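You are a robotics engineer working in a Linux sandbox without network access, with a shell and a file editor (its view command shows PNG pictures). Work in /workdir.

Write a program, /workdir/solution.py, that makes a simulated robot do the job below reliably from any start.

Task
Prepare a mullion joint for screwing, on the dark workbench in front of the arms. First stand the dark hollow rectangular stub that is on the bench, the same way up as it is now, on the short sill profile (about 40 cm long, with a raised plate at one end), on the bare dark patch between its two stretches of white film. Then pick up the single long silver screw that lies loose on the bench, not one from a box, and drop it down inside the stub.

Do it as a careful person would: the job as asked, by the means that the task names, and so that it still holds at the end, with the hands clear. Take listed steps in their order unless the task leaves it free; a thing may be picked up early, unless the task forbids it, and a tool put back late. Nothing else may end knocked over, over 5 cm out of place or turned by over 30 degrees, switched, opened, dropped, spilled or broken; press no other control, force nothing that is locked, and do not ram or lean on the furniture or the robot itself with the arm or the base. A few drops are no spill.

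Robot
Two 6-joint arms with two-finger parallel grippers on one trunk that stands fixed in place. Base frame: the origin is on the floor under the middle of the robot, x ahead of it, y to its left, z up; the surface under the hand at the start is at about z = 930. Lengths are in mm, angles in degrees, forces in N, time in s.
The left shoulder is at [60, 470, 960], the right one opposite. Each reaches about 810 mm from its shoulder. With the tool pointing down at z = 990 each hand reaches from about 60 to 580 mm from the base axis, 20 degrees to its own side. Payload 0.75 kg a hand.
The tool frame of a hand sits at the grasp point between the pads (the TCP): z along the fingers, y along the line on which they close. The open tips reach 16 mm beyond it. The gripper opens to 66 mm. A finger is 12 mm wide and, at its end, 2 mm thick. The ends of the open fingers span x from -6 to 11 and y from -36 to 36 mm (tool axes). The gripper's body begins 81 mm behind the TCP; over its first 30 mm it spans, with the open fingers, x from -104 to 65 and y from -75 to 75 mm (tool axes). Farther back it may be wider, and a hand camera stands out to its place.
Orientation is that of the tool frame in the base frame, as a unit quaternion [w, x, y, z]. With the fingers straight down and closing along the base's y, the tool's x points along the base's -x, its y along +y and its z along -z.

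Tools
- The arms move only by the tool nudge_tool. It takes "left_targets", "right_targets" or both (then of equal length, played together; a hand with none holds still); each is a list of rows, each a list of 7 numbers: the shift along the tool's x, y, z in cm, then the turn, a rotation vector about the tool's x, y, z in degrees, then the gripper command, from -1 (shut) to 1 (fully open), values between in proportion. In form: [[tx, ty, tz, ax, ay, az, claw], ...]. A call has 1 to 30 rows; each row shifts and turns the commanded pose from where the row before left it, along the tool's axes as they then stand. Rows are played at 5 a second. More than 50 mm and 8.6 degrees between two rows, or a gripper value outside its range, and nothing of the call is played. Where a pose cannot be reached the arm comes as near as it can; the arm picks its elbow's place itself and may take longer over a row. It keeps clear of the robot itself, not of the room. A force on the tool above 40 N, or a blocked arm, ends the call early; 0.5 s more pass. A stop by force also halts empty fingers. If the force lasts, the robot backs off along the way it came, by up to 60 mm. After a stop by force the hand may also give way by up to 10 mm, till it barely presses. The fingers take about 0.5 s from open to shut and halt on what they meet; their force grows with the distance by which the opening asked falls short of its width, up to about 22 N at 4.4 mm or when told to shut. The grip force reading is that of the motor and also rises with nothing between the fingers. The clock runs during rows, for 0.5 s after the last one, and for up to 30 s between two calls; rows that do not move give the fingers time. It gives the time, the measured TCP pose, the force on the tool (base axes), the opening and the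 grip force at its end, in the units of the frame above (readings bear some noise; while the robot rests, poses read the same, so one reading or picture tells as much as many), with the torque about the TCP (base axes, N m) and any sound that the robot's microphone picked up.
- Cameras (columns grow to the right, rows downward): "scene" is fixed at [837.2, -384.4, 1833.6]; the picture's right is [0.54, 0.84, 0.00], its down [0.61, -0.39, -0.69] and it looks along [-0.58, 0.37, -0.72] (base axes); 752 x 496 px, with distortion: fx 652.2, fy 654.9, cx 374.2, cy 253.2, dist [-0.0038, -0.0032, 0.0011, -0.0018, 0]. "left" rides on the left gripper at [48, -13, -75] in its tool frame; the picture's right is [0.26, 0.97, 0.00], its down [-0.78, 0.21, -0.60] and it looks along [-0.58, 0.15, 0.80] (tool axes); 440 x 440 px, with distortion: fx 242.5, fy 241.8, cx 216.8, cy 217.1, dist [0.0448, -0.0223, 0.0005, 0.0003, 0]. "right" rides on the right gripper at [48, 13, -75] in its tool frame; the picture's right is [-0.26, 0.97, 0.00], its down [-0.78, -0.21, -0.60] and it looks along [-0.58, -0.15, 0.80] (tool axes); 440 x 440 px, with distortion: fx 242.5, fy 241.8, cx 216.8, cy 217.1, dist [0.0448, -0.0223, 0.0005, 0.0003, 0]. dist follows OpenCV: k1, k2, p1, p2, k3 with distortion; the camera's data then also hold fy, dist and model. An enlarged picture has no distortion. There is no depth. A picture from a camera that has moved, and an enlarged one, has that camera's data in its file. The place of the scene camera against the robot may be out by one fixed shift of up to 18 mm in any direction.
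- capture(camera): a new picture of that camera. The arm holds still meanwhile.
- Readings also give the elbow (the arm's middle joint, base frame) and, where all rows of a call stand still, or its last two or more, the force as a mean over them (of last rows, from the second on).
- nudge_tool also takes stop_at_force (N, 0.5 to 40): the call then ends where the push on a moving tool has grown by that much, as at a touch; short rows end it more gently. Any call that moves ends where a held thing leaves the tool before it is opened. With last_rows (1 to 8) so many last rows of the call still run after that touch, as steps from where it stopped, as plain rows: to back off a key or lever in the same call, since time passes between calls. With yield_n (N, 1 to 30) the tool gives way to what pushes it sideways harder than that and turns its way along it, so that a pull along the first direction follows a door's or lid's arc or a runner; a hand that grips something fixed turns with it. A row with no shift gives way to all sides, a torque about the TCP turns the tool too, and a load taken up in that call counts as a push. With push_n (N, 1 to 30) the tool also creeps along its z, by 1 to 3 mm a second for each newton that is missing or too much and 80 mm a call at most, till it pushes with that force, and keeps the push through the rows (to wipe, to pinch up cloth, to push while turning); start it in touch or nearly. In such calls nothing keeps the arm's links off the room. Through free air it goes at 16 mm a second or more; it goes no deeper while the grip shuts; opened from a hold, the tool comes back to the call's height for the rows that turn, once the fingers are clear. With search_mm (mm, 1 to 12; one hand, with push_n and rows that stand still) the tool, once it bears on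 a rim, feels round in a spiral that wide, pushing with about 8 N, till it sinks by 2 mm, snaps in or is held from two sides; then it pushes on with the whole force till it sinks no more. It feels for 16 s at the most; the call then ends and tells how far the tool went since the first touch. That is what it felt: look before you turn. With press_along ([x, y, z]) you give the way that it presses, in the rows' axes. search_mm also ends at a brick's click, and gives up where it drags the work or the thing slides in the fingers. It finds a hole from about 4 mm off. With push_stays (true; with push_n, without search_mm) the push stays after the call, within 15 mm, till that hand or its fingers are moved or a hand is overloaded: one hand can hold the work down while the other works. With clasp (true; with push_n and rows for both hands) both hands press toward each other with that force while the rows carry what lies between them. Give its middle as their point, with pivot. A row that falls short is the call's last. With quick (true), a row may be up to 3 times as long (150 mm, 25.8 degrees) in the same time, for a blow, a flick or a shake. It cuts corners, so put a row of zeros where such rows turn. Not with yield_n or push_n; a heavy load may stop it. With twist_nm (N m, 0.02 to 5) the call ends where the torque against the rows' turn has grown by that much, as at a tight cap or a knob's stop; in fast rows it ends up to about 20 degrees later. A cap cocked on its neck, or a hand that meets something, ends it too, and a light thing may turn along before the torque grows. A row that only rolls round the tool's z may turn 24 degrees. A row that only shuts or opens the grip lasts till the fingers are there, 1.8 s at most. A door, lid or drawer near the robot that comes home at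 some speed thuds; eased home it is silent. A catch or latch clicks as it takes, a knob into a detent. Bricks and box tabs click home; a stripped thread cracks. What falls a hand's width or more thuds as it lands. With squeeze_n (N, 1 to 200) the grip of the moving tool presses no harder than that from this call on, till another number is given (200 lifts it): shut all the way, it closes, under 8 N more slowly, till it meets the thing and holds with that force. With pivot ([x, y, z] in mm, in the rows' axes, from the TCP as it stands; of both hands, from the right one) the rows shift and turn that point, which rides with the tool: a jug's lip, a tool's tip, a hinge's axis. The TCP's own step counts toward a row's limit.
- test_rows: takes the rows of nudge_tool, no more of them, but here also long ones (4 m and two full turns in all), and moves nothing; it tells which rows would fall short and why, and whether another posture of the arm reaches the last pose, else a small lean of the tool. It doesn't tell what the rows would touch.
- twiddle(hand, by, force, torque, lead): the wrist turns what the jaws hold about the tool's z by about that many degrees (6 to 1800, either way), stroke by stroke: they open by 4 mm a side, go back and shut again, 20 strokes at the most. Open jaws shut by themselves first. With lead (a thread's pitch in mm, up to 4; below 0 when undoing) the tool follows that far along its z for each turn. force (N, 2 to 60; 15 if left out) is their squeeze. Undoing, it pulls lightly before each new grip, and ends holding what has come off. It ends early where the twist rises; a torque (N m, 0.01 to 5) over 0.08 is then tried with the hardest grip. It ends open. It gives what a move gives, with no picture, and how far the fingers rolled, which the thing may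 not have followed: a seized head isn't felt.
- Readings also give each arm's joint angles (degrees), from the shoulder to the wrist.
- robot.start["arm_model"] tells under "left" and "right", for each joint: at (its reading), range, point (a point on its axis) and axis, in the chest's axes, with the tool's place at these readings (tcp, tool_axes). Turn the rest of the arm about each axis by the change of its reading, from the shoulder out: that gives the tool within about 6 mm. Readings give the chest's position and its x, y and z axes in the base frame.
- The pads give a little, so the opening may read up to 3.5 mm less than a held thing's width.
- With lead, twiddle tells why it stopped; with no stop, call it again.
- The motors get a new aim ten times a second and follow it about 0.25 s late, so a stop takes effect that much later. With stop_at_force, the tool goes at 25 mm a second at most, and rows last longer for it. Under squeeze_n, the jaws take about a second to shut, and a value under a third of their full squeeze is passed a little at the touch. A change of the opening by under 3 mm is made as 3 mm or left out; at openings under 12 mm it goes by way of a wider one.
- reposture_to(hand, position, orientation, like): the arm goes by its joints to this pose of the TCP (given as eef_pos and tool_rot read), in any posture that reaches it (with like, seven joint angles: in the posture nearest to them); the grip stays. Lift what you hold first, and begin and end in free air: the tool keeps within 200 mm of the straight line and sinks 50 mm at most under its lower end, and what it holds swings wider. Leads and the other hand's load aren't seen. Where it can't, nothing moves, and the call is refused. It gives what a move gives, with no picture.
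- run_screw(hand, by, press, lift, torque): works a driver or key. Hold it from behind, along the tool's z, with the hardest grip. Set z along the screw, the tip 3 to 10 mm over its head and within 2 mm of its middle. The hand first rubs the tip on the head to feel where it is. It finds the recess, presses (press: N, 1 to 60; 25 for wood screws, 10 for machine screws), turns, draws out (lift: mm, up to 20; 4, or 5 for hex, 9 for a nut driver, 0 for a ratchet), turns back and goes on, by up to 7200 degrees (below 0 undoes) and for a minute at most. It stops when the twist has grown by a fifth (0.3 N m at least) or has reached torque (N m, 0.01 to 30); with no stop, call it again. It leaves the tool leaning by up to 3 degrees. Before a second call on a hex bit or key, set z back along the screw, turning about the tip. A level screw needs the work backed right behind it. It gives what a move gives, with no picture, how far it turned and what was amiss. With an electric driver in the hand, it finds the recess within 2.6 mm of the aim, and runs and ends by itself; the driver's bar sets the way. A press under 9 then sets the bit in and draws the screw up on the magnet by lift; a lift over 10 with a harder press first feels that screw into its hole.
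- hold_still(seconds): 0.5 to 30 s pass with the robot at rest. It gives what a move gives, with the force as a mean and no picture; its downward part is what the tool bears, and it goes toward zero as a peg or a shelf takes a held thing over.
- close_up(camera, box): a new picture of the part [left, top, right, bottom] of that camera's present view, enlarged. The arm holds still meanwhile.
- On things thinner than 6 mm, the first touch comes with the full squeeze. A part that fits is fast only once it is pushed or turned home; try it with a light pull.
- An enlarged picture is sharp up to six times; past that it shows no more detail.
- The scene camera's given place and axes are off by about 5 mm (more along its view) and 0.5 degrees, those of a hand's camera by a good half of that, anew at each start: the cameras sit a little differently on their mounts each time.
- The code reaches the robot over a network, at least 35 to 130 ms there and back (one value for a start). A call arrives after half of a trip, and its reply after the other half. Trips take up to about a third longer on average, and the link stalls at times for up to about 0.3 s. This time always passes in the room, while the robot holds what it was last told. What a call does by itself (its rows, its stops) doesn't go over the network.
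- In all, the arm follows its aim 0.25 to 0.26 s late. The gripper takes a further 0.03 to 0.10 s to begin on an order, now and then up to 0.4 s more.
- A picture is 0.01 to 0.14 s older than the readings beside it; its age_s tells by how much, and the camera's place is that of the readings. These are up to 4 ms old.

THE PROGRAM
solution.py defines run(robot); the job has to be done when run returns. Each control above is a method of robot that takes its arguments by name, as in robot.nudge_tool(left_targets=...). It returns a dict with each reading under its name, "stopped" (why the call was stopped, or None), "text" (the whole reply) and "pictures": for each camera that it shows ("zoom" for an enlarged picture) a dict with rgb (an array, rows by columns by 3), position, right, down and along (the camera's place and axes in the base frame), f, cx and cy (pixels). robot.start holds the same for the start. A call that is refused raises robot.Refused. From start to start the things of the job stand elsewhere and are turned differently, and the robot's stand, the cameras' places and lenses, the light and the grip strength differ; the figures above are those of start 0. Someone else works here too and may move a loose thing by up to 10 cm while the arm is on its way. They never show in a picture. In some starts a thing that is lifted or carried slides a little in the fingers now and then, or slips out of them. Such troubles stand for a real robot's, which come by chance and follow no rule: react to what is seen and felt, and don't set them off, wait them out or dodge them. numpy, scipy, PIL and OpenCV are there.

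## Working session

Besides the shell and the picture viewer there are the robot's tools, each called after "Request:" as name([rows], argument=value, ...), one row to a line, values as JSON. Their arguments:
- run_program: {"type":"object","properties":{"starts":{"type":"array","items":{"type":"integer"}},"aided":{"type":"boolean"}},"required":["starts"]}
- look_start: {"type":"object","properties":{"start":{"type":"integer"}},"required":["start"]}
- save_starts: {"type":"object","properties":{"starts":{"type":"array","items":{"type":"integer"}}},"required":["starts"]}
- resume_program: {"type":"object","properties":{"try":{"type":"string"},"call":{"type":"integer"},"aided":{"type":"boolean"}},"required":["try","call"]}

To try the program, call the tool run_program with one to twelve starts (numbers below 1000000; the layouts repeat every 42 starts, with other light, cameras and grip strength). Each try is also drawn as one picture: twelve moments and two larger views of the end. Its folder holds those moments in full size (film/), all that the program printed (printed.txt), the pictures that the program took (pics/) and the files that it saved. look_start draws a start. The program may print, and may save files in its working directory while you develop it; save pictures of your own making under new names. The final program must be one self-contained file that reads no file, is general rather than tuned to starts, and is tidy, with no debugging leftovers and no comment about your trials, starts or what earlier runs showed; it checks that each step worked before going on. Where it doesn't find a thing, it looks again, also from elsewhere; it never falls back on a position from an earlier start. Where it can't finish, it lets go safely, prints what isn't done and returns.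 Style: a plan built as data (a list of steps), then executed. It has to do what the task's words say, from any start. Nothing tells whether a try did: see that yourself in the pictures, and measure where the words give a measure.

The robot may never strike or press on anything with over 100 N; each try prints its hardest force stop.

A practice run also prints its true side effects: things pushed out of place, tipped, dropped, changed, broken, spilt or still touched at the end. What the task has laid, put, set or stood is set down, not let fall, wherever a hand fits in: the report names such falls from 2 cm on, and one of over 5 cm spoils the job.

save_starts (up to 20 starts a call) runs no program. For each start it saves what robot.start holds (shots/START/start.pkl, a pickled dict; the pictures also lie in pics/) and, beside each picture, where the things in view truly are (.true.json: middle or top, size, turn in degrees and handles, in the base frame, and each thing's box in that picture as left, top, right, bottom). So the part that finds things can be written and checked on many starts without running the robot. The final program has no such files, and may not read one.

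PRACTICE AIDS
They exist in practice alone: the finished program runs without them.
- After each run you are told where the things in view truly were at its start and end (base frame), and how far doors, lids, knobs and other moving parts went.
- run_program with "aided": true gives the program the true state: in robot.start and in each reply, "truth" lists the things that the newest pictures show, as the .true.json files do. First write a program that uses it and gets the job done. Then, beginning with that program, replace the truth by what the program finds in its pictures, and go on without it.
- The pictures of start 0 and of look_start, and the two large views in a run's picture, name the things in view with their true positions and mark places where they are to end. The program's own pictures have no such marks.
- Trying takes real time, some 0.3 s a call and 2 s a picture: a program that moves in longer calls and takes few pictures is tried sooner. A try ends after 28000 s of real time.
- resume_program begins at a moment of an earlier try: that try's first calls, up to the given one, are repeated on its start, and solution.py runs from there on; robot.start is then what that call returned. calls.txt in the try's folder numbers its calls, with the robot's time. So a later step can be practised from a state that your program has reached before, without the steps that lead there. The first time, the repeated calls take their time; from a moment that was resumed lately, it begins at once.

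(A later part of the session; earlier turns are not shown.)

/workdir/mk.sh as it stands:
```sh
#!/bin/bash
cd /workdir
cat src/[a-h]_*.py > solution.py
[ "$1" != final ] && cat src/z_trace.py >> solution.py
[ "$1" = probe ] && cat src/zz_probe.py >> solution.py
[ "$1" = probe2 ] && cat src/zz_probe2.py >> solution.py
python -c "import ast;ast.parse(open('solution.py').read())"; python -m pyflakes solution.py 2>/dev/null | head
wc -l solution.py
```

```bash
cd /workdir && cat src/f_world.py src/g_plan.py
```

```text
# ---------------------------------------------------------------- keeping track of the things


class Workplace:
    """The arms, the cameras, and where the things were last seen."""

    def __init__(self, robot):
        self.robot, self.belief = robot, Belief()
        self.arms = {side: Arm(robot, side, self.belief) for side in ("left", "right")}
        self.finger_pictures = {side: [] for side in self.arms}
        self.known, self.rough = set(), {}

    def floor_at(self, point):
        """The height of the bench, or of the sill where that lies under the point."""
        if "sill" in self.known:
            on_top = apply(inverse(self.where("sill")), [(point[0], point[1], SILL_TOP - 1)])
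            if box_distance(on_top, *SILL_BOX)[0] < 0:
                return SILL_TOP
        return BENCH

    def where(self, name, parts=None):
        return self.rough[name] @ motion((parts or self.belief.parts()).get(name, np.zeros(6)))

    def near_side(self):
        """A frame on the bench under the patch, with x along the sill and y toward the robot."""
        sill = raised(self.where("sill"), BENCH - SILL_TOP)
        return sill @ flat_pose(0, 0, 0, 0 if inverse(sill)[1, 3] > 0 else 180)

    def expect(self, name, where, spread=Belief.LEVEL):
        """Notes roughly where a thing now is."""
        if name in STUB_STATES:
            self.known -= STUB_STATES
        self.known.add(name)
        self.rough[name] = where
        if name in self.belief.slots:
            self.belief.forget(name, spread)

    def expect_best(self, name, found):
        """Notes the best of some (score, pose) entries; tells whether there was one."""
        if found:
            self.expect(name, max(found, key=lambda entry: entry[0])[1])
        return bool(found)

    def clearance(self, tools, points):
        """For each tool pose, how near points that ride with the tool come to the sill and the stub."""
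        least = apply(tools, HAND_BODY)[..., 2].min(axis=-1) - BENCH
        if "sill" in self.known:
            local = apply(inverse(self.where("sill")) @ tools, points)
            apart = np.minimum(box_distance(local, *SILL_BOX), box_distance(local, *PLATE_BOX))
            least = np.minimum(least, apart.min(axis=-1))
        if "stub" in self.known:
            local = apply(inverse(self.where("stub")) @ tools, points)
            apart = np.maximum(box_distance(local, *STUB_BOX), -box_distance(local, *BORE_BOX))
            least = np.minimum(least, apart.min(axis=-1))
        if "fallen stub" in self.known:
            local = apply(inverse(self.where("fallen stub")) @ tools, points)
            least = np.minimum(least, box_distance(local, *FALLEN_BOX).min(axis=-1))
        return least

    def camera(self, view, parts=None):
        """Where a view was truly taken from."""
        parts = parts or self.belief.parts()
        if view.camera == "scene":
            return view.told @ motion(parts["scene"])
        arm = self.arms[view.camera]
        return arm.tool(view.told @ inverse(arm.mount), parts) @ pose(parts[arm.side][6:]) @ arm.mount

    def unhidden(self, view, *things):
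        """The view from its best known pose, without the hands and the named things."""
        view.pose = self.camera(view)
        shapes = []
        for arm in self.arms.values():
            if view.camera == arm.side:
                shapes += [apply(arm.tool(), finger_points(arm.opening, side, 1)) for side in (1, -1)]
            else:
                shapes.append(apply(arm.tool(), np.vstack([arm.points(), (0, 0, -230)])))
        for thing, frame, box in (("sill", "sill", SILL_BOX), ("plate", "sill", PLATE_BOX), ("stub", "stub", STUB_BOX)):
            if thing in things and frame in self.known:
                shapes.append(apply(self.where(frame), box_points(*box)))
        return view.without(shapes)

    def calibrate_mount(self, view):
        """Finds a hand camera's shift from the open fingers in the mean of its pictures."""
        arm, pictures = self.arms[view.camera], self.finger_pictures[view.camera]
        if arm.opening < WIDE_OPEN - 1:
            return
        pictures.append(40 * np.log(np.maximum(view.gray, 0) + 10))
        view = copy(view)
        view.pose, view.gray = arm.mount, np.mean(pictures, axis=0)
        shift = 4 * FINGER_EDGES.fit(view, lambda numbers: pose(-4 * numbers), np.zeros(3), 24)
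        if agreement(FINGER_EDGES.sighting(view, pose(-shift), 6)) > 0.85:
            self.belief.learn(lambda parts: parts[arm.side][6:] - shift - (0, 0, 1.1), 0.5 ** 2 * np.eye(3))

    def best_sighting(self, view, outline, guesses, convinces, spread=(10, 10, 1.5, 0.5, 0.5, 4)):
        """The best convincing sighting near any of the guesses that are in view, or None."""
        sightings = []
        for guess in guesses:
            if view.sees(apply(guess, outline.points)).mean() > 0.15:
                doubt = self.belief.doubt(
                    lambda parts: gap(guess, view.pose @ inverse(self.camera(view, parts)) @ guess))
                sightings.append(outline.sight(view, guess, doubt + np.diag(spread) ** 2))
        return max(filter(convinces, sightings), key=support, default=None)

    def record(self, view, name, sighting, may_have_moved):
        """Takes in a sighting: of the thing where it was, else standing elsewhere, else tipped."""
        def misfit(parts):
            return gap(sighting.relative, inverse(self.camera(view, parts)) @ self.where(name, parts))

        if name in self.known and self.belief.learn(misfit, sighting.noise):
            return True
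        if not may_have_moved:
            return False
        seen = view.pose @ sighting.relative
        top = SILL_TOP if name == "sill" else self.floor_at(seen[:2, 3]) + STUB_HEIGHT
        cases = [(flat_pose(*seen[:2, 3], top, yaw_of(seen)), Belief.LEVEL)]
        if name == "stub" and shows_rim_squarely(sighting):
            cases.append((seen, Belief.TIPPED))
        for case in cases:
            self.expect(name, *case)
            if self.belief.learn(misfit, sighting.noise):
                return True
        self.known.discard(name)
        return False

    def spot_sill(self, view, area=None):
        """Looks for the sill where it is expected, or in an area; tells whether it was seen."""
        view = self.unhidden(view, "plate", "stub")
        if not area:
            guesses, convinces = [self.where("sill")], shows_film
        elif "sill" in self.rough:
            guesses = [guess for guess in sill_guesses(view, area, SILL_TOP)
                       if abs(wrap(yaw_of(guess) - yaw_of(self.where("sill")))) < 60]
            convinces = shows_two_ends
        else:
            guesses, convinces = sill_guesses(view, area, SILL_TOP), shows_patch
        sighting = self.best_sighting(view, FILM, guesses, convinces)
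        recorded = sighting and self.record(view, "sill", sighting, bool(area) or shows_patch(sighting))
        return bool(recorded and film_ends_in(sighting))

    def spot_stub(self, view, area=None):
        """Looks for the stub's cut face where it is expected, or in an area; tells whether it was seen."""
        view = self.unhidden(view)
        guesses = [guess for floor in (BENCH, SILL_TOP) for guess in stub_guesses(view, area, floor + STUB_HEIGHT)
                   if self.floor_at(guess[:2, 3]) == floor] if area else [self.where("stub")]
        sighting = self.best_sighting(view, RIM, both_ways(guesses), shows_rim if area else shows_most_of_rim)
        if area and not sighting and "sill" in self.known:
            guesses = leaning_stub_guesses(view, self.near_side())
            sighting = self.best_sighting(view, RIM, both_ways(guesses), shows_rim_squarely, (6, 6, 10, 8, 8, 5))
        if not (sighting and self.record(view, "stub", sighting, shows_rim(sighting))):
            return False
        if shows_foot(view, sighting):
            self.expect("fallen stub", self.where("stub"))
        return True

    def spot_fallen_stub(self, view, area):
        """Looks for the stub on its side; where it was seen before, the mark alone will do."""
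        def as_before(where):
            change = gap(self.where("fallen stub"), where)
            return length(change[:3]) < 35 and length(change[3:]) < 10

        found = [(score, where) for score, where in fallen_stubs_in(self.unhidden(view), area)
                 if score > 0.3 or "fallen stub" in self.known and as_before(where)]
        return self.expect_best("fallen stub", found)

    def search_stub(self, view, area):
        return self.spot_stub(view, area) or self.spot_fallen_stub(view, area)

    def study(self, view):
        """Learns from a whole picture; returns the things that it shows where they were expected."""
        if view.camera in self.arms:
            self.calibrate_mount(view)
        return {name for name, spot in (("stub", self.spot_stub), ("sill", self.spot_sill))
                if name in self.known and spot(view)}

    def capture(self, camera):
        return View(camera, self.robot.capture(camera=camera)["pictures"][camera])

    def close_up(self, view, point, radius):
        """An enlarged picture of what lies round a point in that view, or None if it is not in it."""
        view.pose = self.camera(view)
        pixels = view.project(box_points(point - (radius, radius, 0), point + (radius, radius, 1)))
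        size = view.gray.shape[::-1]
        low, high = np.clip(pixels.min(axis=0), 0, size), np.clip(pixels.max(axis=0), 0, size)
        if min(high - low) < 30:
            return None
        reply = self.robot.close_up(camera=view.camera, box=[int(edge) for edge in (*low, *high)])
        return View(view.camera, reply["pictures"]["zoom"])

    def screws_near(self, view, point, radius):
        """(score, pose) of what looks like the screw on the bench in a close-up round a point."""
        view = self.close_up(view, np.array([point[0], point[1], BENCH]), radius)
        if view is None:
            return []
        frame = self.near_side()
        view = self.unhidden(view, "sill", "plate", "stub").within(frame)
        area = area_round(apply(inverse(frame), [point])[0], radius + 40)
        found = screws_in(view, np.clip(area, NEAR_BENCH[:2] * 2, NEAR_BENCH[2:] * 2), SCREW_LEVEL)
        return [(score, frame @ where) for score, where in found if score > 0.5]


# ---------------------------------------------------------------- choosing grasps and routes

# A set of tool poses in a thing's frame, each with the opening to come in with and a cost.
Holds = namedtuple("Holds", "poses openings costs")
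# One carry: the hand's pose in the thing's frame, and where the thing is set down in the sill's
# frame; the screw's last carry has no such end.
Leg = namedtuple("Leg", "cost arm hold opening end")


def holds(entries):
    return Holds(*map(np.array, zip(*entries)))


def fingertips_at(point, yaw, lean):
    """The tool pose that has the lowest corner of the fingertips at a point."""
    return pose(point, facing(yaw, lean)) @ pose((-FINGER[0, 2], 0, -FINGER[0, 0]))


HOLDS = {
    "stub": holds(
        (flat_pose(0, 0, 0, flip) @ pose((-offset, 0, -depth), facing(0, lean)), WIDE_OPEN,
         (lean / 30) ** 2 + (offset / 14) ** 2 + (22 - depth) / 5)
        for flip, lean, offset, depth in product((0, 180), range(0, 56, 5), (0, 10, 20, 30), (22, 12))),
    "fallen stub": holds(
        (flat_pose(0, 0, 0, flip) @ pose((0, 0, -12), facing(0, lean)), WIDE_OPEN, (lean / 30) ** 2)
        for flip, lean in product((0, 180), range(0, 46, 15))),
    "screw": holds(
        (flat_pose(0, side, 0, flip + skew) @ fingertips_at((-4, 0, -SCREW_LEVEL), 0, lean), opening,
         (lean / 20) ** 2 + (skew / 12) ** 2 + 8 / (opening / 2 - abs(side)))
        for flip, skew, lean, (opening, side) in product(
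            (0, 180), (0, -12, 12, -24, 24), range(0, 51, 10), ((28, 0), (18, 0), (18, 3), (18, -3), (12, 0)))),
}

# Where the fingers may let the screw go, in the stub's frame.
DROPS = holds(
    (flat_pose(0, 0, 0, flip) @ fingertips_at((along, 0, -depth), skew, lean), 13,
     (lean / 45) ** 2 + (skew / 12) ** 2 + (28 - depth) / 8 + (along / 20) ** 2)
    for flip, skew, lean, depth, along in product(
        (0, 180), (0, -10, 10, -20, 20), range(0, 61, 10), (28, 18, 8), (-15, -4, 8)))

# Where the stub may stand, in the sill's frame: across it, and squarely if that can be reached.
SEATS = holds((flat_pose(-5, 0, STUB_HEIGHT, across + skew), 0, (skew / 9) ** 2)
              for across, skew in product((90, -90), range(-25, 26, 5)))
SEAT_TOLERANCE = 8.0
# A fallen stub on a long edge and well past the point of balance, in the frame that it settles in.
ON_EDGE = pose((0, -STUB_WIDTH / 2, -STUB_HEIGHT), turn((-57, 0, 0))) @ pose((0, -STUB_HEIGHT / 2, STUB_WIDTH))
# How far the lower finger is then drawn out sideways, since the stub is dragged along a little.
PULL_OUT = 65.0
# The cost of setting a thing down on the way, and of using a hand for each pick that it just missed.
DETOUR_COST, MISS_COST = 8.0, 8.0


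def strain(arm, tools):
    return np.maximum(arm.strain(tools), arm.strain(backed_off(tools)))


def effort(place, arm, frame, options, load=Arm.NO_LOAD):
    """For each of the options in that frame, its cost with reach and room; infinite if it has none."""
    tools = frame @ options.poses
    costs = options.costs + strain(arm, tools)
    for opening in set(options.openings):
        chosen = np.isfinite(costs) & (options.openings == opening)
        if chosen.any():
            points = np.vstack([hand_points(opening), load])
            room = np.min([place.clearance(backed_off(tools[chosen], share), points) for share in (0, 0.25)], axis=0)
            costs[chosen] += np.where(room > 1, 16 / np.maximum(room, 1), np.inf)
    return costs


def finish(place, name, arm):
    """For each hold: the cost of ending the thing's carry with it, and the thing's pose there."""
    count = len(HOLDS[name].costs)
    if name == "screw":
        return np.full(count, effort(place, arm, place.where("stub"), DROPS).min()), [None] * count
    seats = place.where("sill") @ SEATS.poses
    costs = SEATS.costs[:, None] + strain(arm, seats[:, None] @ HOLDS[name].poses)
    return costs.min(axis=0), SEATS.poses[costs.argmin(axis=0)]


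def free_spots(place, name):
    """Poses for a thing on the bench, along the robot's side of the sill and clear of the other."""
    other, height = ("screw", STUB_HEIGHT) if name == "stub" else ("stub", SCREW_LEVEL)
    spots = place.near_side() @ np.array([
        flat_pose(x, y, height, yaw) for x, y, yaw in product(range(-300, 301, 50), (160, 205), range(0, 360, 30))])
    if other in place.known:
        spots = spots[length(spots[:, :2, 3] - place.where(other)[:2, 3], axis=1) > 125]
    return spots


def next_leg(place, name):
    """The easiest carry to a thing's goal, or to a spot on the bench from which that is easier."""
    options, start = HOLDS[name], place.where(name)
    arms = list(place.arms.values())
    picks = np.array([effort(place, arm, start, options) + MISS_COST * arm.misses
                      + length(arm.tool()[:3, 3] - start[:3, 3]) / 250 for arm in arms])

    def by_way_of(spots, costs):
        costs = costs + picks[:, None] + length(spots[:, :2, 3] - start[:2, 3], axis=1)[:, None] / 100
        who, spot, hold = np.unravel_index(np.argmin(costs), costs.shape)
        return Leg(costs[who, spot, hold], arms[who], options.poses[hold], options.openings[hold],
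                   inverse(place.where("sill")) @ spots[spot])

    if name == "fallen stub":
        spots = free_spots(place, "stub")
        there = [[[effort(place, arm, spot @ pose((0, out, 0)) @ ON_EDGE, options) for spot in spots] for arm in arms]
                 for out in (0, PULL_OUT)]
        leg = by_way_of(spots @ ON_EDGE, np.max(there, axis=0))
    else:
        finishes, ends = zip(*(finish(place, name, arm) for arm in arms))
        costs = picks + finishes
        who, hold = np.unravel_index(np.argmin(costs), costs.shape)
        leg = Leg(costs[who, hold], arms[who], options.poses[hold], options.openings[hold], ends[who][hold])
        if leg.cost > 2 * DETOUR_COST:
            spots = free_spots(place, name)
            there = np.array([strain(arm, spots[:, None] @ options.poses) for arm in arms])
            onward = (there + options.costs + np.array(finishes)[:, None]).min(axis=(0, 2))
            leg = min(leg, by_way_of(spots, there + onward[:, None] + DETOUR_COST), key=lambda each: each.cost)
    if not np.isfinite(leg.cost):
        place.known.discard(name)
        raise Setback(f"no hand can take the {name} to its goal from where it is")
    return leg


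def viewpoint(arm, point):
    """The cost and the tool pose of a high view with the point in the clear part of the picture."""
    heading = arm.linkage.heading(point)
    costs, tools = map(np.array, zip(*(
        (lean / 20 + distance / 40, pose(point, facing(heading, lean)) @ pose((0, 0, -distance)))
        for lean, distance in product(range(0, 61, 5), range(110, 321, 30)))))
    costs += arm.strain(tools) + 2 * arm.linkage.stretched(tools) + np.where(tools[:, 2, 3] > SILL_TOP + 105, 0, np.inf)
    return costs.min(), tools[costs.argmin()]
```

```bash
cd /workdir && cat src/h_job.py; cat t34.py; cat s.sh ok.py; cat src/z_trace.py
```

```text
# ---------------------------------------------------------------- the job

# Millimetres to a row of a fifth of a second.
BRISK, CAREFUL, SLOW = 30, 16, 7
ROOM = 18.0
# The readings of the opening that show a thing to be in the fingers.
GRIPS = {"stub": (STUB_WIDTH - 6, STUB_WIDTH + 4), "fallen stub": (STUB_HEIGHT - 10, STUB_WIDTH + 4),
         "screw": (0.8, 10.5)}
# The room that a carried thing may take up, in its own frame.
LOADS = {"stub": box_points(np.subtract(STUB_BOX[0], (0, 0, MOST_SLIDE)), STUB_BOX[1], 14),
         "fallen stub": box_points(*FALLEN_BOX, 14), "screw": box_points(*SCREW_BOX, 14)}
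LOOKOUTS = [(x, y, BENCH) for x in (400, 300, 550) for y in (150, -100, 380, -330)]


class Job:
    def __init__(self, robot):
        self.place = Workplace(robot)
        self.arms = self.place.arms.values()
        self.first_views = [View(*entry) for entry in robot.start["pictures"].items()]
        self.surveyed, self.screw_searches = set(), 0
        self.lookouts = LOOKOUTS
        self.carried = None
        self.stub_set_down = self.screw_dropped = False

    # ------------------------------------------------------------ getting about

    def travel(self, arm, goal, within=np.inf):
        """Up, across and down to a pose, as low as leaves room over the sill and the stub."""
        for other in self.arms:
            if other is not arm:
                self.park(other)
        self.go_over(arm, goal, within)

    def go_over(self, arm, goal, within=np.inf):
        start, pace = arm.tool(), CAREFUL if len(arm.load) else BRISK
        for level in max(start[2, 3], goal[2, 3]) + np.arange(0, 150, 8):
            first, second = raised(start, level - start[2, 3]), raised(goal, level - goal[2, 3])
            across = np.array(arm.path(first, second, pace))
            if (self.place.clearance(across, arm.points()).min() > ROOM
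                    and arm.linkage.joints(across)[:, 4].min() > 14):
                break
        arm.move([*arm.path(start, first, CAREFUL), *across, *arm.path(across[-1], goal, CAREFUL)], within)

    def parking_pose(self, arm):
        return pose(arm.linkage.shoulder + (240, 0, 210), DOWN)

    def is_parked(self, arm):
        return length(gap(arm.tool(), self.parking_pose(arm))[:3]) < 70

    def park(self, arm):
        if not self.is_parked(arm):
            self.go_over(arm, self.parking_pose(arm))

    def clear_hands(self):
        for arm in self.arms:
            self.park(arm)

    def hands_are_clear(self):
        return all(map(self.is_parked, self.arms))

    # ------------------------------------------------------------ looking

    def look(self, arm):
        view = self.place.capture(arm.side)
        return view, self.place.study(view)

    def look_at(self, point, arms):
        """The view of a point from the arm that has the best one, or None if none gets there."""
        cost, tool, arm = min(((*viewpoint(arm, point), arm) for arm in arms), key=lambda entry: entry[0])
        if not np.isfinite(cost):
            return None
        self.travel(arm, tool)
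        return self.look(arm)[0]

    def survey(self, arm):
        """Lets an arm learn its errors from some views of the stub and the sill."""
        if arm.side not in self.surveyed:
            self.surveyed.add(arm.side)
            points = [self.place.where(name)[:3, 3] for name in self.place.known & STUB_STATES]
            for point in (*points, *apply(self.place.where("sill"), [(-250, 0, 0), (0, 0, 0)])):
                self.look_at(point, [arm])

    def views_of_bench(self):
        """Views with the areas to search in them, from the cheapest on."""
        yield self.place.capture("scene"), WORK_AREA
        if not self.hands_are_clear():
            self.clear_hands()
            yield self.place.capture("scene"), WORK_AREA
        for point in self.lookouts:
            view = self.look_at(point, self.arms)
            if view:
                yield view, area_round(point, 330)

    def find_sill_and_stub(self):
        place = self.place
        for view, area in self.views_of_bench():
            if not place.known & STUB_STATES:
                place.search_stub(view, area)
            if "sill" not in place.known:
                place.spot_sill(view, area)
            while self.first_views:
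                place.study(self.first_views.pop())
            if self.sill_and_stub_are_found():
                return

    def sill_and_stub_are_found(self):
        return "sill" in self.place.known and bool(self.place.known & STUB_STATES)

    def check_sill(self):
        """Looks with the scene camera whether the sill has been moved."""
        view = self.place.capture("scene")
        if not self.place.spot_sill(view):
            self.place.spot_sill(view, WORK_AREA)

    def spot_screw(self, view, points, radius):
        found = [entry for point in points for entry in self.place.screws_near(view, point, radius)]
        return self.place.expect_best("screw", found)

    def find_screw(self):
        """Searches the robot's side of the sill; every other search does without the scene camera."""
        points = apply(self.place.near_side(), [(x, 160, 0) for x in range(-240, 241, 120)])
        self.screw_searches += 1
        if self.screw_searches % 2:
            self.clear_hands()
            if self.spot_screw(self.place.capture("scene"), points[::2], 140):
                return
        for point in points:
            view = self.look_at(point, self.arms)
            if view and self.spot_screw(view, [point], 140):
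                return

    def screw_is_found(self):
        return self.screw_dropped or "screw" in self.place.known

    def confirm(self, arm, name):
        """Measures a thing anew from where the hand is."""
        view, seen = self.look(arm)
        if "sill" not in seen:
            self.check_sill()
        point = self.place.where(name)[:3, 3]
        if name == "screw":
            found = self.spot_screw(view, [point], 45) or self.spot_screw(view, [point], 120)
        else:
            found = "stub" in seen or self.place.search_stub(view, area_round(point, 170))
        if not (found and name in self.place.known):
            self.place.known.discard(name)
            raise Setback(f"the {name} is not to be seen where it was")

    # ------------------------------------------------------------ handling

    def check_grip(self, arm, name):
        low, high = GRIPS[name]
        if not low < arm.opening < high:
            raise Setback(f"the {name} is not in the fingers")

    def approach(self, name):
        """Brings a hand before the thing, sees it there, and returns the carry to make."""
        leg = next_leg(self.place, name)
        for _ in range(4):
            self.survey(leg.arm)
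            self.travel(leg.arm, backed_off(self.place.where(name) @ leg.hold))
            self.confirm(leg.arm, name)
            leg = next_leg(self.place, name)
            rest = gap(leg.arm.tool(), backed_off(self.place.where(name) @ leg.hold))
            if length(rest[:3]) < 35 and length(rest[3:]) < 20:
                return leg
        raise Setback(f"the {name} does not stay where it is seen")

    def pick_up(self, name):
        """Takes the thing and lifts it a little; returns the carry with the hold as it came out."""
        leg = self.approach(name)
        arm, start = leg.arm, self.place.where(name)
        tool = start @ leg.hold
        arm.misses += 1
        arm.set_grip(leg.opening)
        arm.move_to(backed_off(tool, 0.75), CAREFUL, within=1.5)
        self.place.known.discard(name)
        if name == "screw":
            arm.move_to(arm.above(tool, 14), SLOW, within=1.5)
            if arm.touch_down(tool) > 9:
                raise Setback("the fingers stopped above the bench")
        else:
            arm.move_to(tool, SLOW, within=2)
        arm.set_grip(0)
        self.check_grip(arm, name)
        hold = inverse(start) @ arm.tool()
        hold = pose(hold[:3, 3] * (1, 0, 1), facing(180 * round(angles_of(hold)[0] / 180), angles_of(hold)[1]))
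        arm.load = apply(inverse(hold), LOADS[name])
        self.carried = name, leg._replace(hold=hold, end=inverse(self.place.where("sill")) @ start)
        arm.move_to(arm.above(arm.tool(), 22), SLOW)
        self.check_grip(arm, name)
        for each in self.arms:
            each.misses = 0
        return leg._replace(hold=hold)

    def let_go(self, arm, opening):
        """Opens the fingers and takes the hand away the way it came in."""
        arm.set_grip(opening)
        arm.load, self.carried = Arm.NO_LOAD, None
        arm.move_to(backed_off(arm.tool()), SLOW)
        arm.set_grip(WIDE_OPEN)

    def carry(self, name, leg):
        """Goes to the carry's end, and feels the way down from where even a thing that has slid hangs free."""
        tool = self.place.where("sill") @ leg.end @ leg.hold
        self.travel(leg.arm, leg.arm.above(tool, MOST_SLIDE + 12), within=2.5)
        self.check_grip(leg.arm, name)
        leg.arm.touch_down(tool)

    def set_down(self, name, leg):
        self.carry(name, leg)
        self.let_go(leg.arm, leg.opening)
        self.place.expect(name, self.place.where("sill") @ leg.end)
        self.confirm(leg.arm, name)

    def roll_stub(self):
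        """Stands the fallen stub on an edge and draws the fingers out, so that it settles a quarter turn on."""
        leg = self.pick_up("fallen stub")
        self.carry("fallen stub", leg)
        leg.arm.set_grip(WIDE_OPEN)
        settled = self.place.where("sill") @ leg.end @ inverse(ON_EDGE)
        self.lookouts = [settled[:3, 3], *LOOKOUTS]
        leg.arm.move_to(pose(PULL_OUT * settled[:3, 1]) @ leg.arm.tool(), CAREFUL)
        self.let_go(leg.arm, WIDE_OPEN)

    def stub_is_right_way_up(self):
        return "stub" in self.place.known

    def move_stub(self):
        if not self.screw_is_found():
            self.find_screw()
        self.stub_set_down = self.screw_dropped = False
        self.set_down("stub", self.pick_up("stub"))
        self.stub_set_down = True

    def stub_is_seated(self):
        """Whether the stub was set down, and last seen upright amid the sill and wholly over the patch."""
        if not (self.stub_set_down and {"sill", "stub"} <= self.place.known):
            return False
        stub = inverse(self.place.where("sill")) @ self.place.where("stub")
        corners = apply(stub, box_points(*STUB_BOX))
        return (np.abs(corners[:, 0]).max() < PATCH[0] and abs(stub[1, 3]) < SEAT_TOLERANCE
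                and corners[:, 2].max() < STUB_HEIGHT + SEAT_TOLERANCE)

    def drop_pose(self, arm):
        costs = effort(self.place, arm, self.place.where("stub"), DROPS, arm.load)
        if not np.isfinite(costs.min()):
            raise Setback("the hand cannot bring the screw into the stub")
        return self.place.where("stub") @ DROPS.poses[costs.argmin()]

    def drop_screw(self, arm):
        self.travel(arm, backed_off(self.drop_pose(arm)))
        self.confirm(arm, "stub")
        if not self.stub_is_seated():
            raise Setback("the stub is no longer on the patch")
        tool = self.drop_pose(arm)
        self.travel(arm, backed_off(tool, 0.7), within=2)
        arm.move_to(tool, SLOW, within=2.5)
        self.check_grip(arm, "screw")
        self.let_go(arm, DROPS.openings[0])
        self.screw_dropped = True
        self.confirm(arm, "stub")

    def move_screw(self):
        leg = self.pick_up("screw")
        if leg.end is None:
            self.drop_screw(leg.arm)
        else:
            self.set_down("screw", leg)

    def screw_is_dropped(self):
        return self.screw_dropped

    def recover(self):
        """Puts back what a hand still holds, and opens and lifts the hands."""
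        if self.carried:
            name, leg = self.carried
            self.lookouts = [(*leg.arm.tool()[:2, 3], SILL_TOP), *LOOKOUTS]
            with suppress(Setback):
                self.check_grip(leg.arm, name)
                self.set_down(name, leg)
        for arm in self.arms:
            if arm.tool()[2, 3] < SILL_TOP + 100 or arm.grip < WIDE_OPEN:
                with suppress(Setback):
                    self.let_go(arm, min(max(arm.opening + 12, arm.grip), WIDE_OPEN))


Step = namedtuple("Step", "goal act is_done tries")

PLAN = [
    Step("find the sill and the stub", Job.find_sill_and_stub, Job.sill_and_stub_are_found, 10),
    Step("have the stub the right way up", Job.roll_stub, Job.stub_is_right_way_up, 6),
    Step("stand the stub on the bare patch", Job.move_stub, Job.stub_is_seated, 8),
    Step("find the screw", Job.find_screw, Job.screw_is_found, 6),
    Step("drop the screw into the stub", Job.move_screw, Job.screw_is_dropped, 10),
    Step("take the hands clear", Job.clear_hands, Job.hands_are_clear, 3),
]


def run(robot):
    """Works at the first step that is not done, till all are or one has used up its tries."""
    job, tries = Job(robot), Counter()
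    while True:
        left = [step for step in PLAN if not step.is_done(job)]
        if not left or tries[left[0].goal] == left[0].tries:
            break
        step = left[0]
        tries[step.goal] += 1
        try:
            step.act(job)
        except (Setback, robot.Refused) as trouble:
            print(f"Trying to {step.goal}: {trouble}")
            job.recover()
    if left:
        with suppress(Setback, robot.Refused):
            job.clear_hands()
    for step in PLAN:
        print("Done:" if step.is_done(job) else "NOT DONE:", step.goal)
exec(open('dev.py').read())
import glob
Z=Counter()
for f in glob.glob('shots/*/*scene*.true.json')+glob.glob('shots/*/pics/*scene*.true.json'):
    t=json.load(open(f)); t=t if isinstance(t,list) else t.get('things',t)
    for x in t:
        if x['name']=='sill profile top': Z[tuple(x['top'][:2])]+=1
print(sorted(Z.items()))
L=pickle.load(open('runs/028_start159/log.pkl','rb'))
class R: start=L[0][2]
p=Workplace(R)
for (x,y) in sorted(Z):
  if x<600 or y>150: continue
  p.expect('sill',flat_pose(x,y+21,975,90)); p.known.discard('stub')
  best=min(((c.min(),a.side,e[c.argmin()]) for a in p.arms.values() for c,e in [finish(p,'stub',a)]),key=lambda e:e[0])
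  out=[]
  for dx in (0,5,10,15,20):
    w=[]
    for dy,dyaw in product((-6,6),(-6,0,6)):
      p.expect('stub',pose((dx,dy,0))@p.where('sill')@best[2]@flat_pose(0,0,0,dyaw))
      w.append(min(effort(p,a,p.where('stub'),DROPS).min() for a in p.arms.values()))
    out.append(max(w))
  print(x,y,best[1],'%.1f'%best[0],round(yaw_of(best[2])),np.array(out))
#!/bin/bash
# short summary of a run's trace
for d in "$@"; do echo "== $d $(python f.py $d | cut -d' ' -f2-) touch: $(grep -o 'touched at .*' $d/trace.txt | cut -d' ' -f3 | tr '\n' ' ') nosight $(grep -c nosight $d/trace.txt)";  grep -E 'STOPPED|RECOVER|Trace|Error' $d/trace.txt | cut -c1-110; done
import sys,pickle,glob,re
import numpy as np
# verdict from the truth in an aided log
for d in sys.argv[1:]:
    L=pickle.load(open(d+'/log.pkl','rb')); T={}
    for k,kw,r in L:
        for t in r.get('truth') or []: T[t['name']]=t
    st,sc,z=T['grey mullion stub'],T['long screw'],T['sill profile top']['top']
    tr=open(d+'/trace.txt').read()
    print(d[5:],'stub',np.subtract(st['centre'],z).tolist(),'yaw',st['yaw'],'tilt',st['tilt'],'screw',np.subtract(sc['centre'],st['centre']).tolist(),'touch',' '.join(re.findall(r'touched at (\S+)',tr)),'rec',tr.count('RECOVER'),'t',L[-1][2]['time_s'])


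# ======== development tracing
import pickle, time, traceback
np.set_printoptions(suppress=True,precision=1,linewidth=200)
LOG=[]; IMS=[]; TR=open('trace.txt','w'); STATE={'t':0,'truth':None,'n':0}
def tr(*a): print('%3d %5.1f'%(STATE['n'],STATE['t']),*a,file=TR,flush=True)
class Rec:
    def __init__(s,r): s._r=r; s.start=r.start; s.Refused=r.Refused; LOG.append(('start',{},r.start))
    def __getattr__(s,k):
        f=getattr(s._r,k)
        def g(**kw):
            r=f(**kw); LOG.append((k,kw,r)); STATE['t']=r.get('time_s',STATE['t']); STATE['n']+=1
            if r.get('truth') and k in('capture',): 
                for x in r['truth']:
                    if x['name']=='long screw': STATE['truth']=x
                    if x['name'] in('grey mullion stub','long screw'): tr('      truth',x['name'][-5:],x['centre'],x['yaw'],'tilt',x['tilt'])
            if r.get('stopped'): tr('STOPPED',r['stopped'])
            return r
        return g
def P(T): return '[%.1f %.1f %.1f | %.1f %.1f %.1f]'%(*T[:3,3],*angles_of(T))
def F(T): return '[%.1f %.1f %.1f y%.1f]'%(*T[:3,3],yaw_of(T))
def draw(view,outline=None,s=None,extra=None,text=''):
    im=np.repeat(np.clip(255*(np.maximum(view.gray,0)/255)**0.7,0,255)[...,None],3,2).astype(np.uint8); im[view.clear<0.5]=im[view.clear<0.5]*np.array([1,.6,.6])
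    im=np.ascontiguousarray(im)
    if extra is not None:
        for p in view.project(extra): cv2.circle(im,(int(np.clip(p[0],-999,2999)),int(np.clip(p[1],-999,2999))),1,(0,120,255),-1)
    if s is not None:
        for p,a,b in zip(outline.pixels(view,view.pose@s.relative),s.seen,s.agrees):
            if a: cv2.circle(im,(int(round(p[0])),int(round(p[1]))),1,(0,255,0) if b else (255,0,0),-1)
        text+=' seen %.2f agr %.2f n %d'%(s.seen.mean(),agreement(s),s.agrees.sum())
    cv2.putText(im,'%d %s'%(STATE['n'],text),(5,430),0,.6,(255,255,0),2)
    return im
def hook(cls,name,after=None,before=None):
    f=getattr(cls,name) if cls else globals()[name]
    def g(*a,**k):
        if before: before(*a,**k)
        r=f(*a,**k)
        if after: after(r,*a,**k)
        return r
    if cls: setattr(cls,name,g)
    else: globals()[name]=g
def _bs(r,self,view,outline,guesses,c,*a):
    if r is None and any(view.sees(apply(g,outline.points)).mean()>0.3 for g in guesses): IMS.append(draw(view,extra=apply(guesses[0],outline.points),text="NONE")); tr("    nosight",view.camera,"rim" if outline is RIM else "film")
    if r is not None:
        IMS.append(draw(view,outline,r)); tr('    sight',view.camera,'rim' if outline is RIM else 'film','seen %.2f agr %.2f n %d'%(r.seen.mean(),agreement(r),r.agrees.sum()))
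hook(Workplace,'best_sighting',_bs)
def _rb(self,view,name,s,m): STATE['pre']=gap(s.relative,inverse(self.camera(view))@self.where(name)) if name in self.known else None
def _rec(r,self,view,name,s,m): tr('    record',name,r,'pre',STATE['pre'],'post',gap(s.relative,inverse(self.camera(view))@self.where(name)),F(self.where(name)),self.belief.parts()[view.camera])
hook(Workplace,'record',_rec,_rb)
def _scr(r,view,area,z):
    tr('    screws',view.camera,[('%.2f'%a,F(w)) for a,w in r]); IMS.append(draw(view,extra=np.vstack([np.zeros((0,3))]+[apply(w,[(x,0,0) for x in range(-27,28,9)]) for a,w in r]),text=' '.join('%.2f'%a for a,w in r)))
hook(None,'screws_in',_scr)
hook(Workplace,'screws_near',lambda r,*a: tr('    near',[('%.2f'%a,F(w)) for a,w in r]))
CROPS=[]
hook(None,'fallen_stubs_in',lambda r,v,a: tr('    fallen',v.camera,[('%.2f'%a,F(w)) for a,w in r]))
def _crop(r,view,area,z):
    for a,w in r:
        if a>0.25:
            x,y=np.meshgrid(np.arange(-45,45,.25),np.arange(-20,20,.25)); px=view.project(apply(w,np.stack([x,y,0*x],-1)))
            CROPS.append((STATE['n'],view.camera,a,w,view.scale(w[:3,3]),STATE['truth'],lookup(view.gray,px),lookup(view.clear,px)>.99,view.pose))
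hook(None,'screws_in',_crop)
hook(None,'next_leg',lambda r,p,n: tr('  leg',n,r.arm.side,'cost %.1f'%r.cost,P(r.hold),r.opening,None if r.end is None else F(r.end)))
def _fo(r,self,poses,turn_back=True):
    T=self.tool(); tr('    moved',self.side[0],len(poses),P(T),'err',T[:3,3]-poses[-1][:3,3],'op',self.opening,'F',np.round(LOG[-1][2][self.side+'_ft_force']))
hook(Arm,'follow',_fo)
hook(Arm,'set_grip',lambda r,self,o: tr('    grip',o,'->',self.opening,P(self.tool())))
hook(Arm,'touch_down',lambda r,self,g: tr('  touched at %.1f'%r))
for _n in('survey','find_sill_and_stub','find_screw','pick_up','set_down','roll_stub','drop_screw','recover','let_go','confirm'):
    hook(Job,_n,before=lambda *a,_n=_n,**k: tr(_n.upper(),*[x for x in a if isinstance(x,str)]))
hook(Job,'stub_is_seated',lambda r,self: 'stub' in self.place.known and self.place.where('stub')[2,3]>1000 and tr('  seated',r,F(inverse(self.place.where('sill'))@self.place.where('stub'))))
_run=run
def run(robot):
    t0=time.process_time()
    try: _run(Rec(robot))
    except Exception: tr(traceback.format_exc()); raise
    finally:
        tr('cpu',time.process_time()-t0); pickle.dump(LOG,open('log.pkl','wb')); pickle.dump(CROPS,open('crops.pkl','wb'))
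        ims=[cv2.resize(i,(330,330),interpolation=cv2.INTER_AREA) for i in IMS]
        for k in range(0,len(ims),24):
            part=ims[k:k+24]; part+=[0*ims[0]]*(-len(part)%6)
            cv2.imwrite('sights%d.png'%(k//24),np.vstack([np.hstack(part[i:i+6]) for i in range(0,len(part),6)])[...,::-1])
hook(Job,'check_sill',lambda r,self: tr('  CHECK_SILL','sill' in self.place.known))
```

```bash
cd /workdir && sed -i 's/range(0, 61, 10), (28, 18, 8), (-15, -4, 8)))/range(0, 71, 10), (28, 18, 8, -4), (-15, -4, 8)))/' src/f_world.py src/g_plan.py && grep -n "28, 18, 8" src/*.py && ./mk.sh && python t34.py 2>&1 | tail -12; ls runs | tail -15
```

```text
src/g_plan.py:41:        (0, 180), (0, -10, 10, -20, 20), range(0, 71, 10), (28, 18, 8, -4), (-15, -4, 8)))
1511 solution.py
[((550.0, 40.0), 9), ((550.0, 140.0), 6), ((550.0, 190.0), 4), ((550.0, 240.0), 17), ((550.0, 290.0), 2), ((600.0, -10.0), 3), ((600.0, 90.0), 7), ((600.0, 190.0), 2), ((600.0, 240.0), 1), ((650.0, -60.0), 2), ((650.0, 40.0), 3), ((650.0, 140.0), 4)]
600.0 -10.0 left 3.8 80 [11.7 12.1 12.6 13.5 14. ]
600.0 90.0 left 1.4 -90 [ 9.7  9.9 10.  10.1 10.1]
650.0 -60.0 right 4.3 -80 [12.3 13.2 14.4 14.8 15. ]
650.0 40.0 left 3.4 -100 [11.3 11.6 12.1 13.  14.5]
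650.0 140.0 left 1.3 90 [ 9.6  9.7  9.8 10.  10.1]
025_start151
025_start152
026_start153
026_start154
026_start155
026_start156
026_start157
026_start158
027_start153
027_start154
027_start157
027_start158
028_start154
028_start159
028_start160
```

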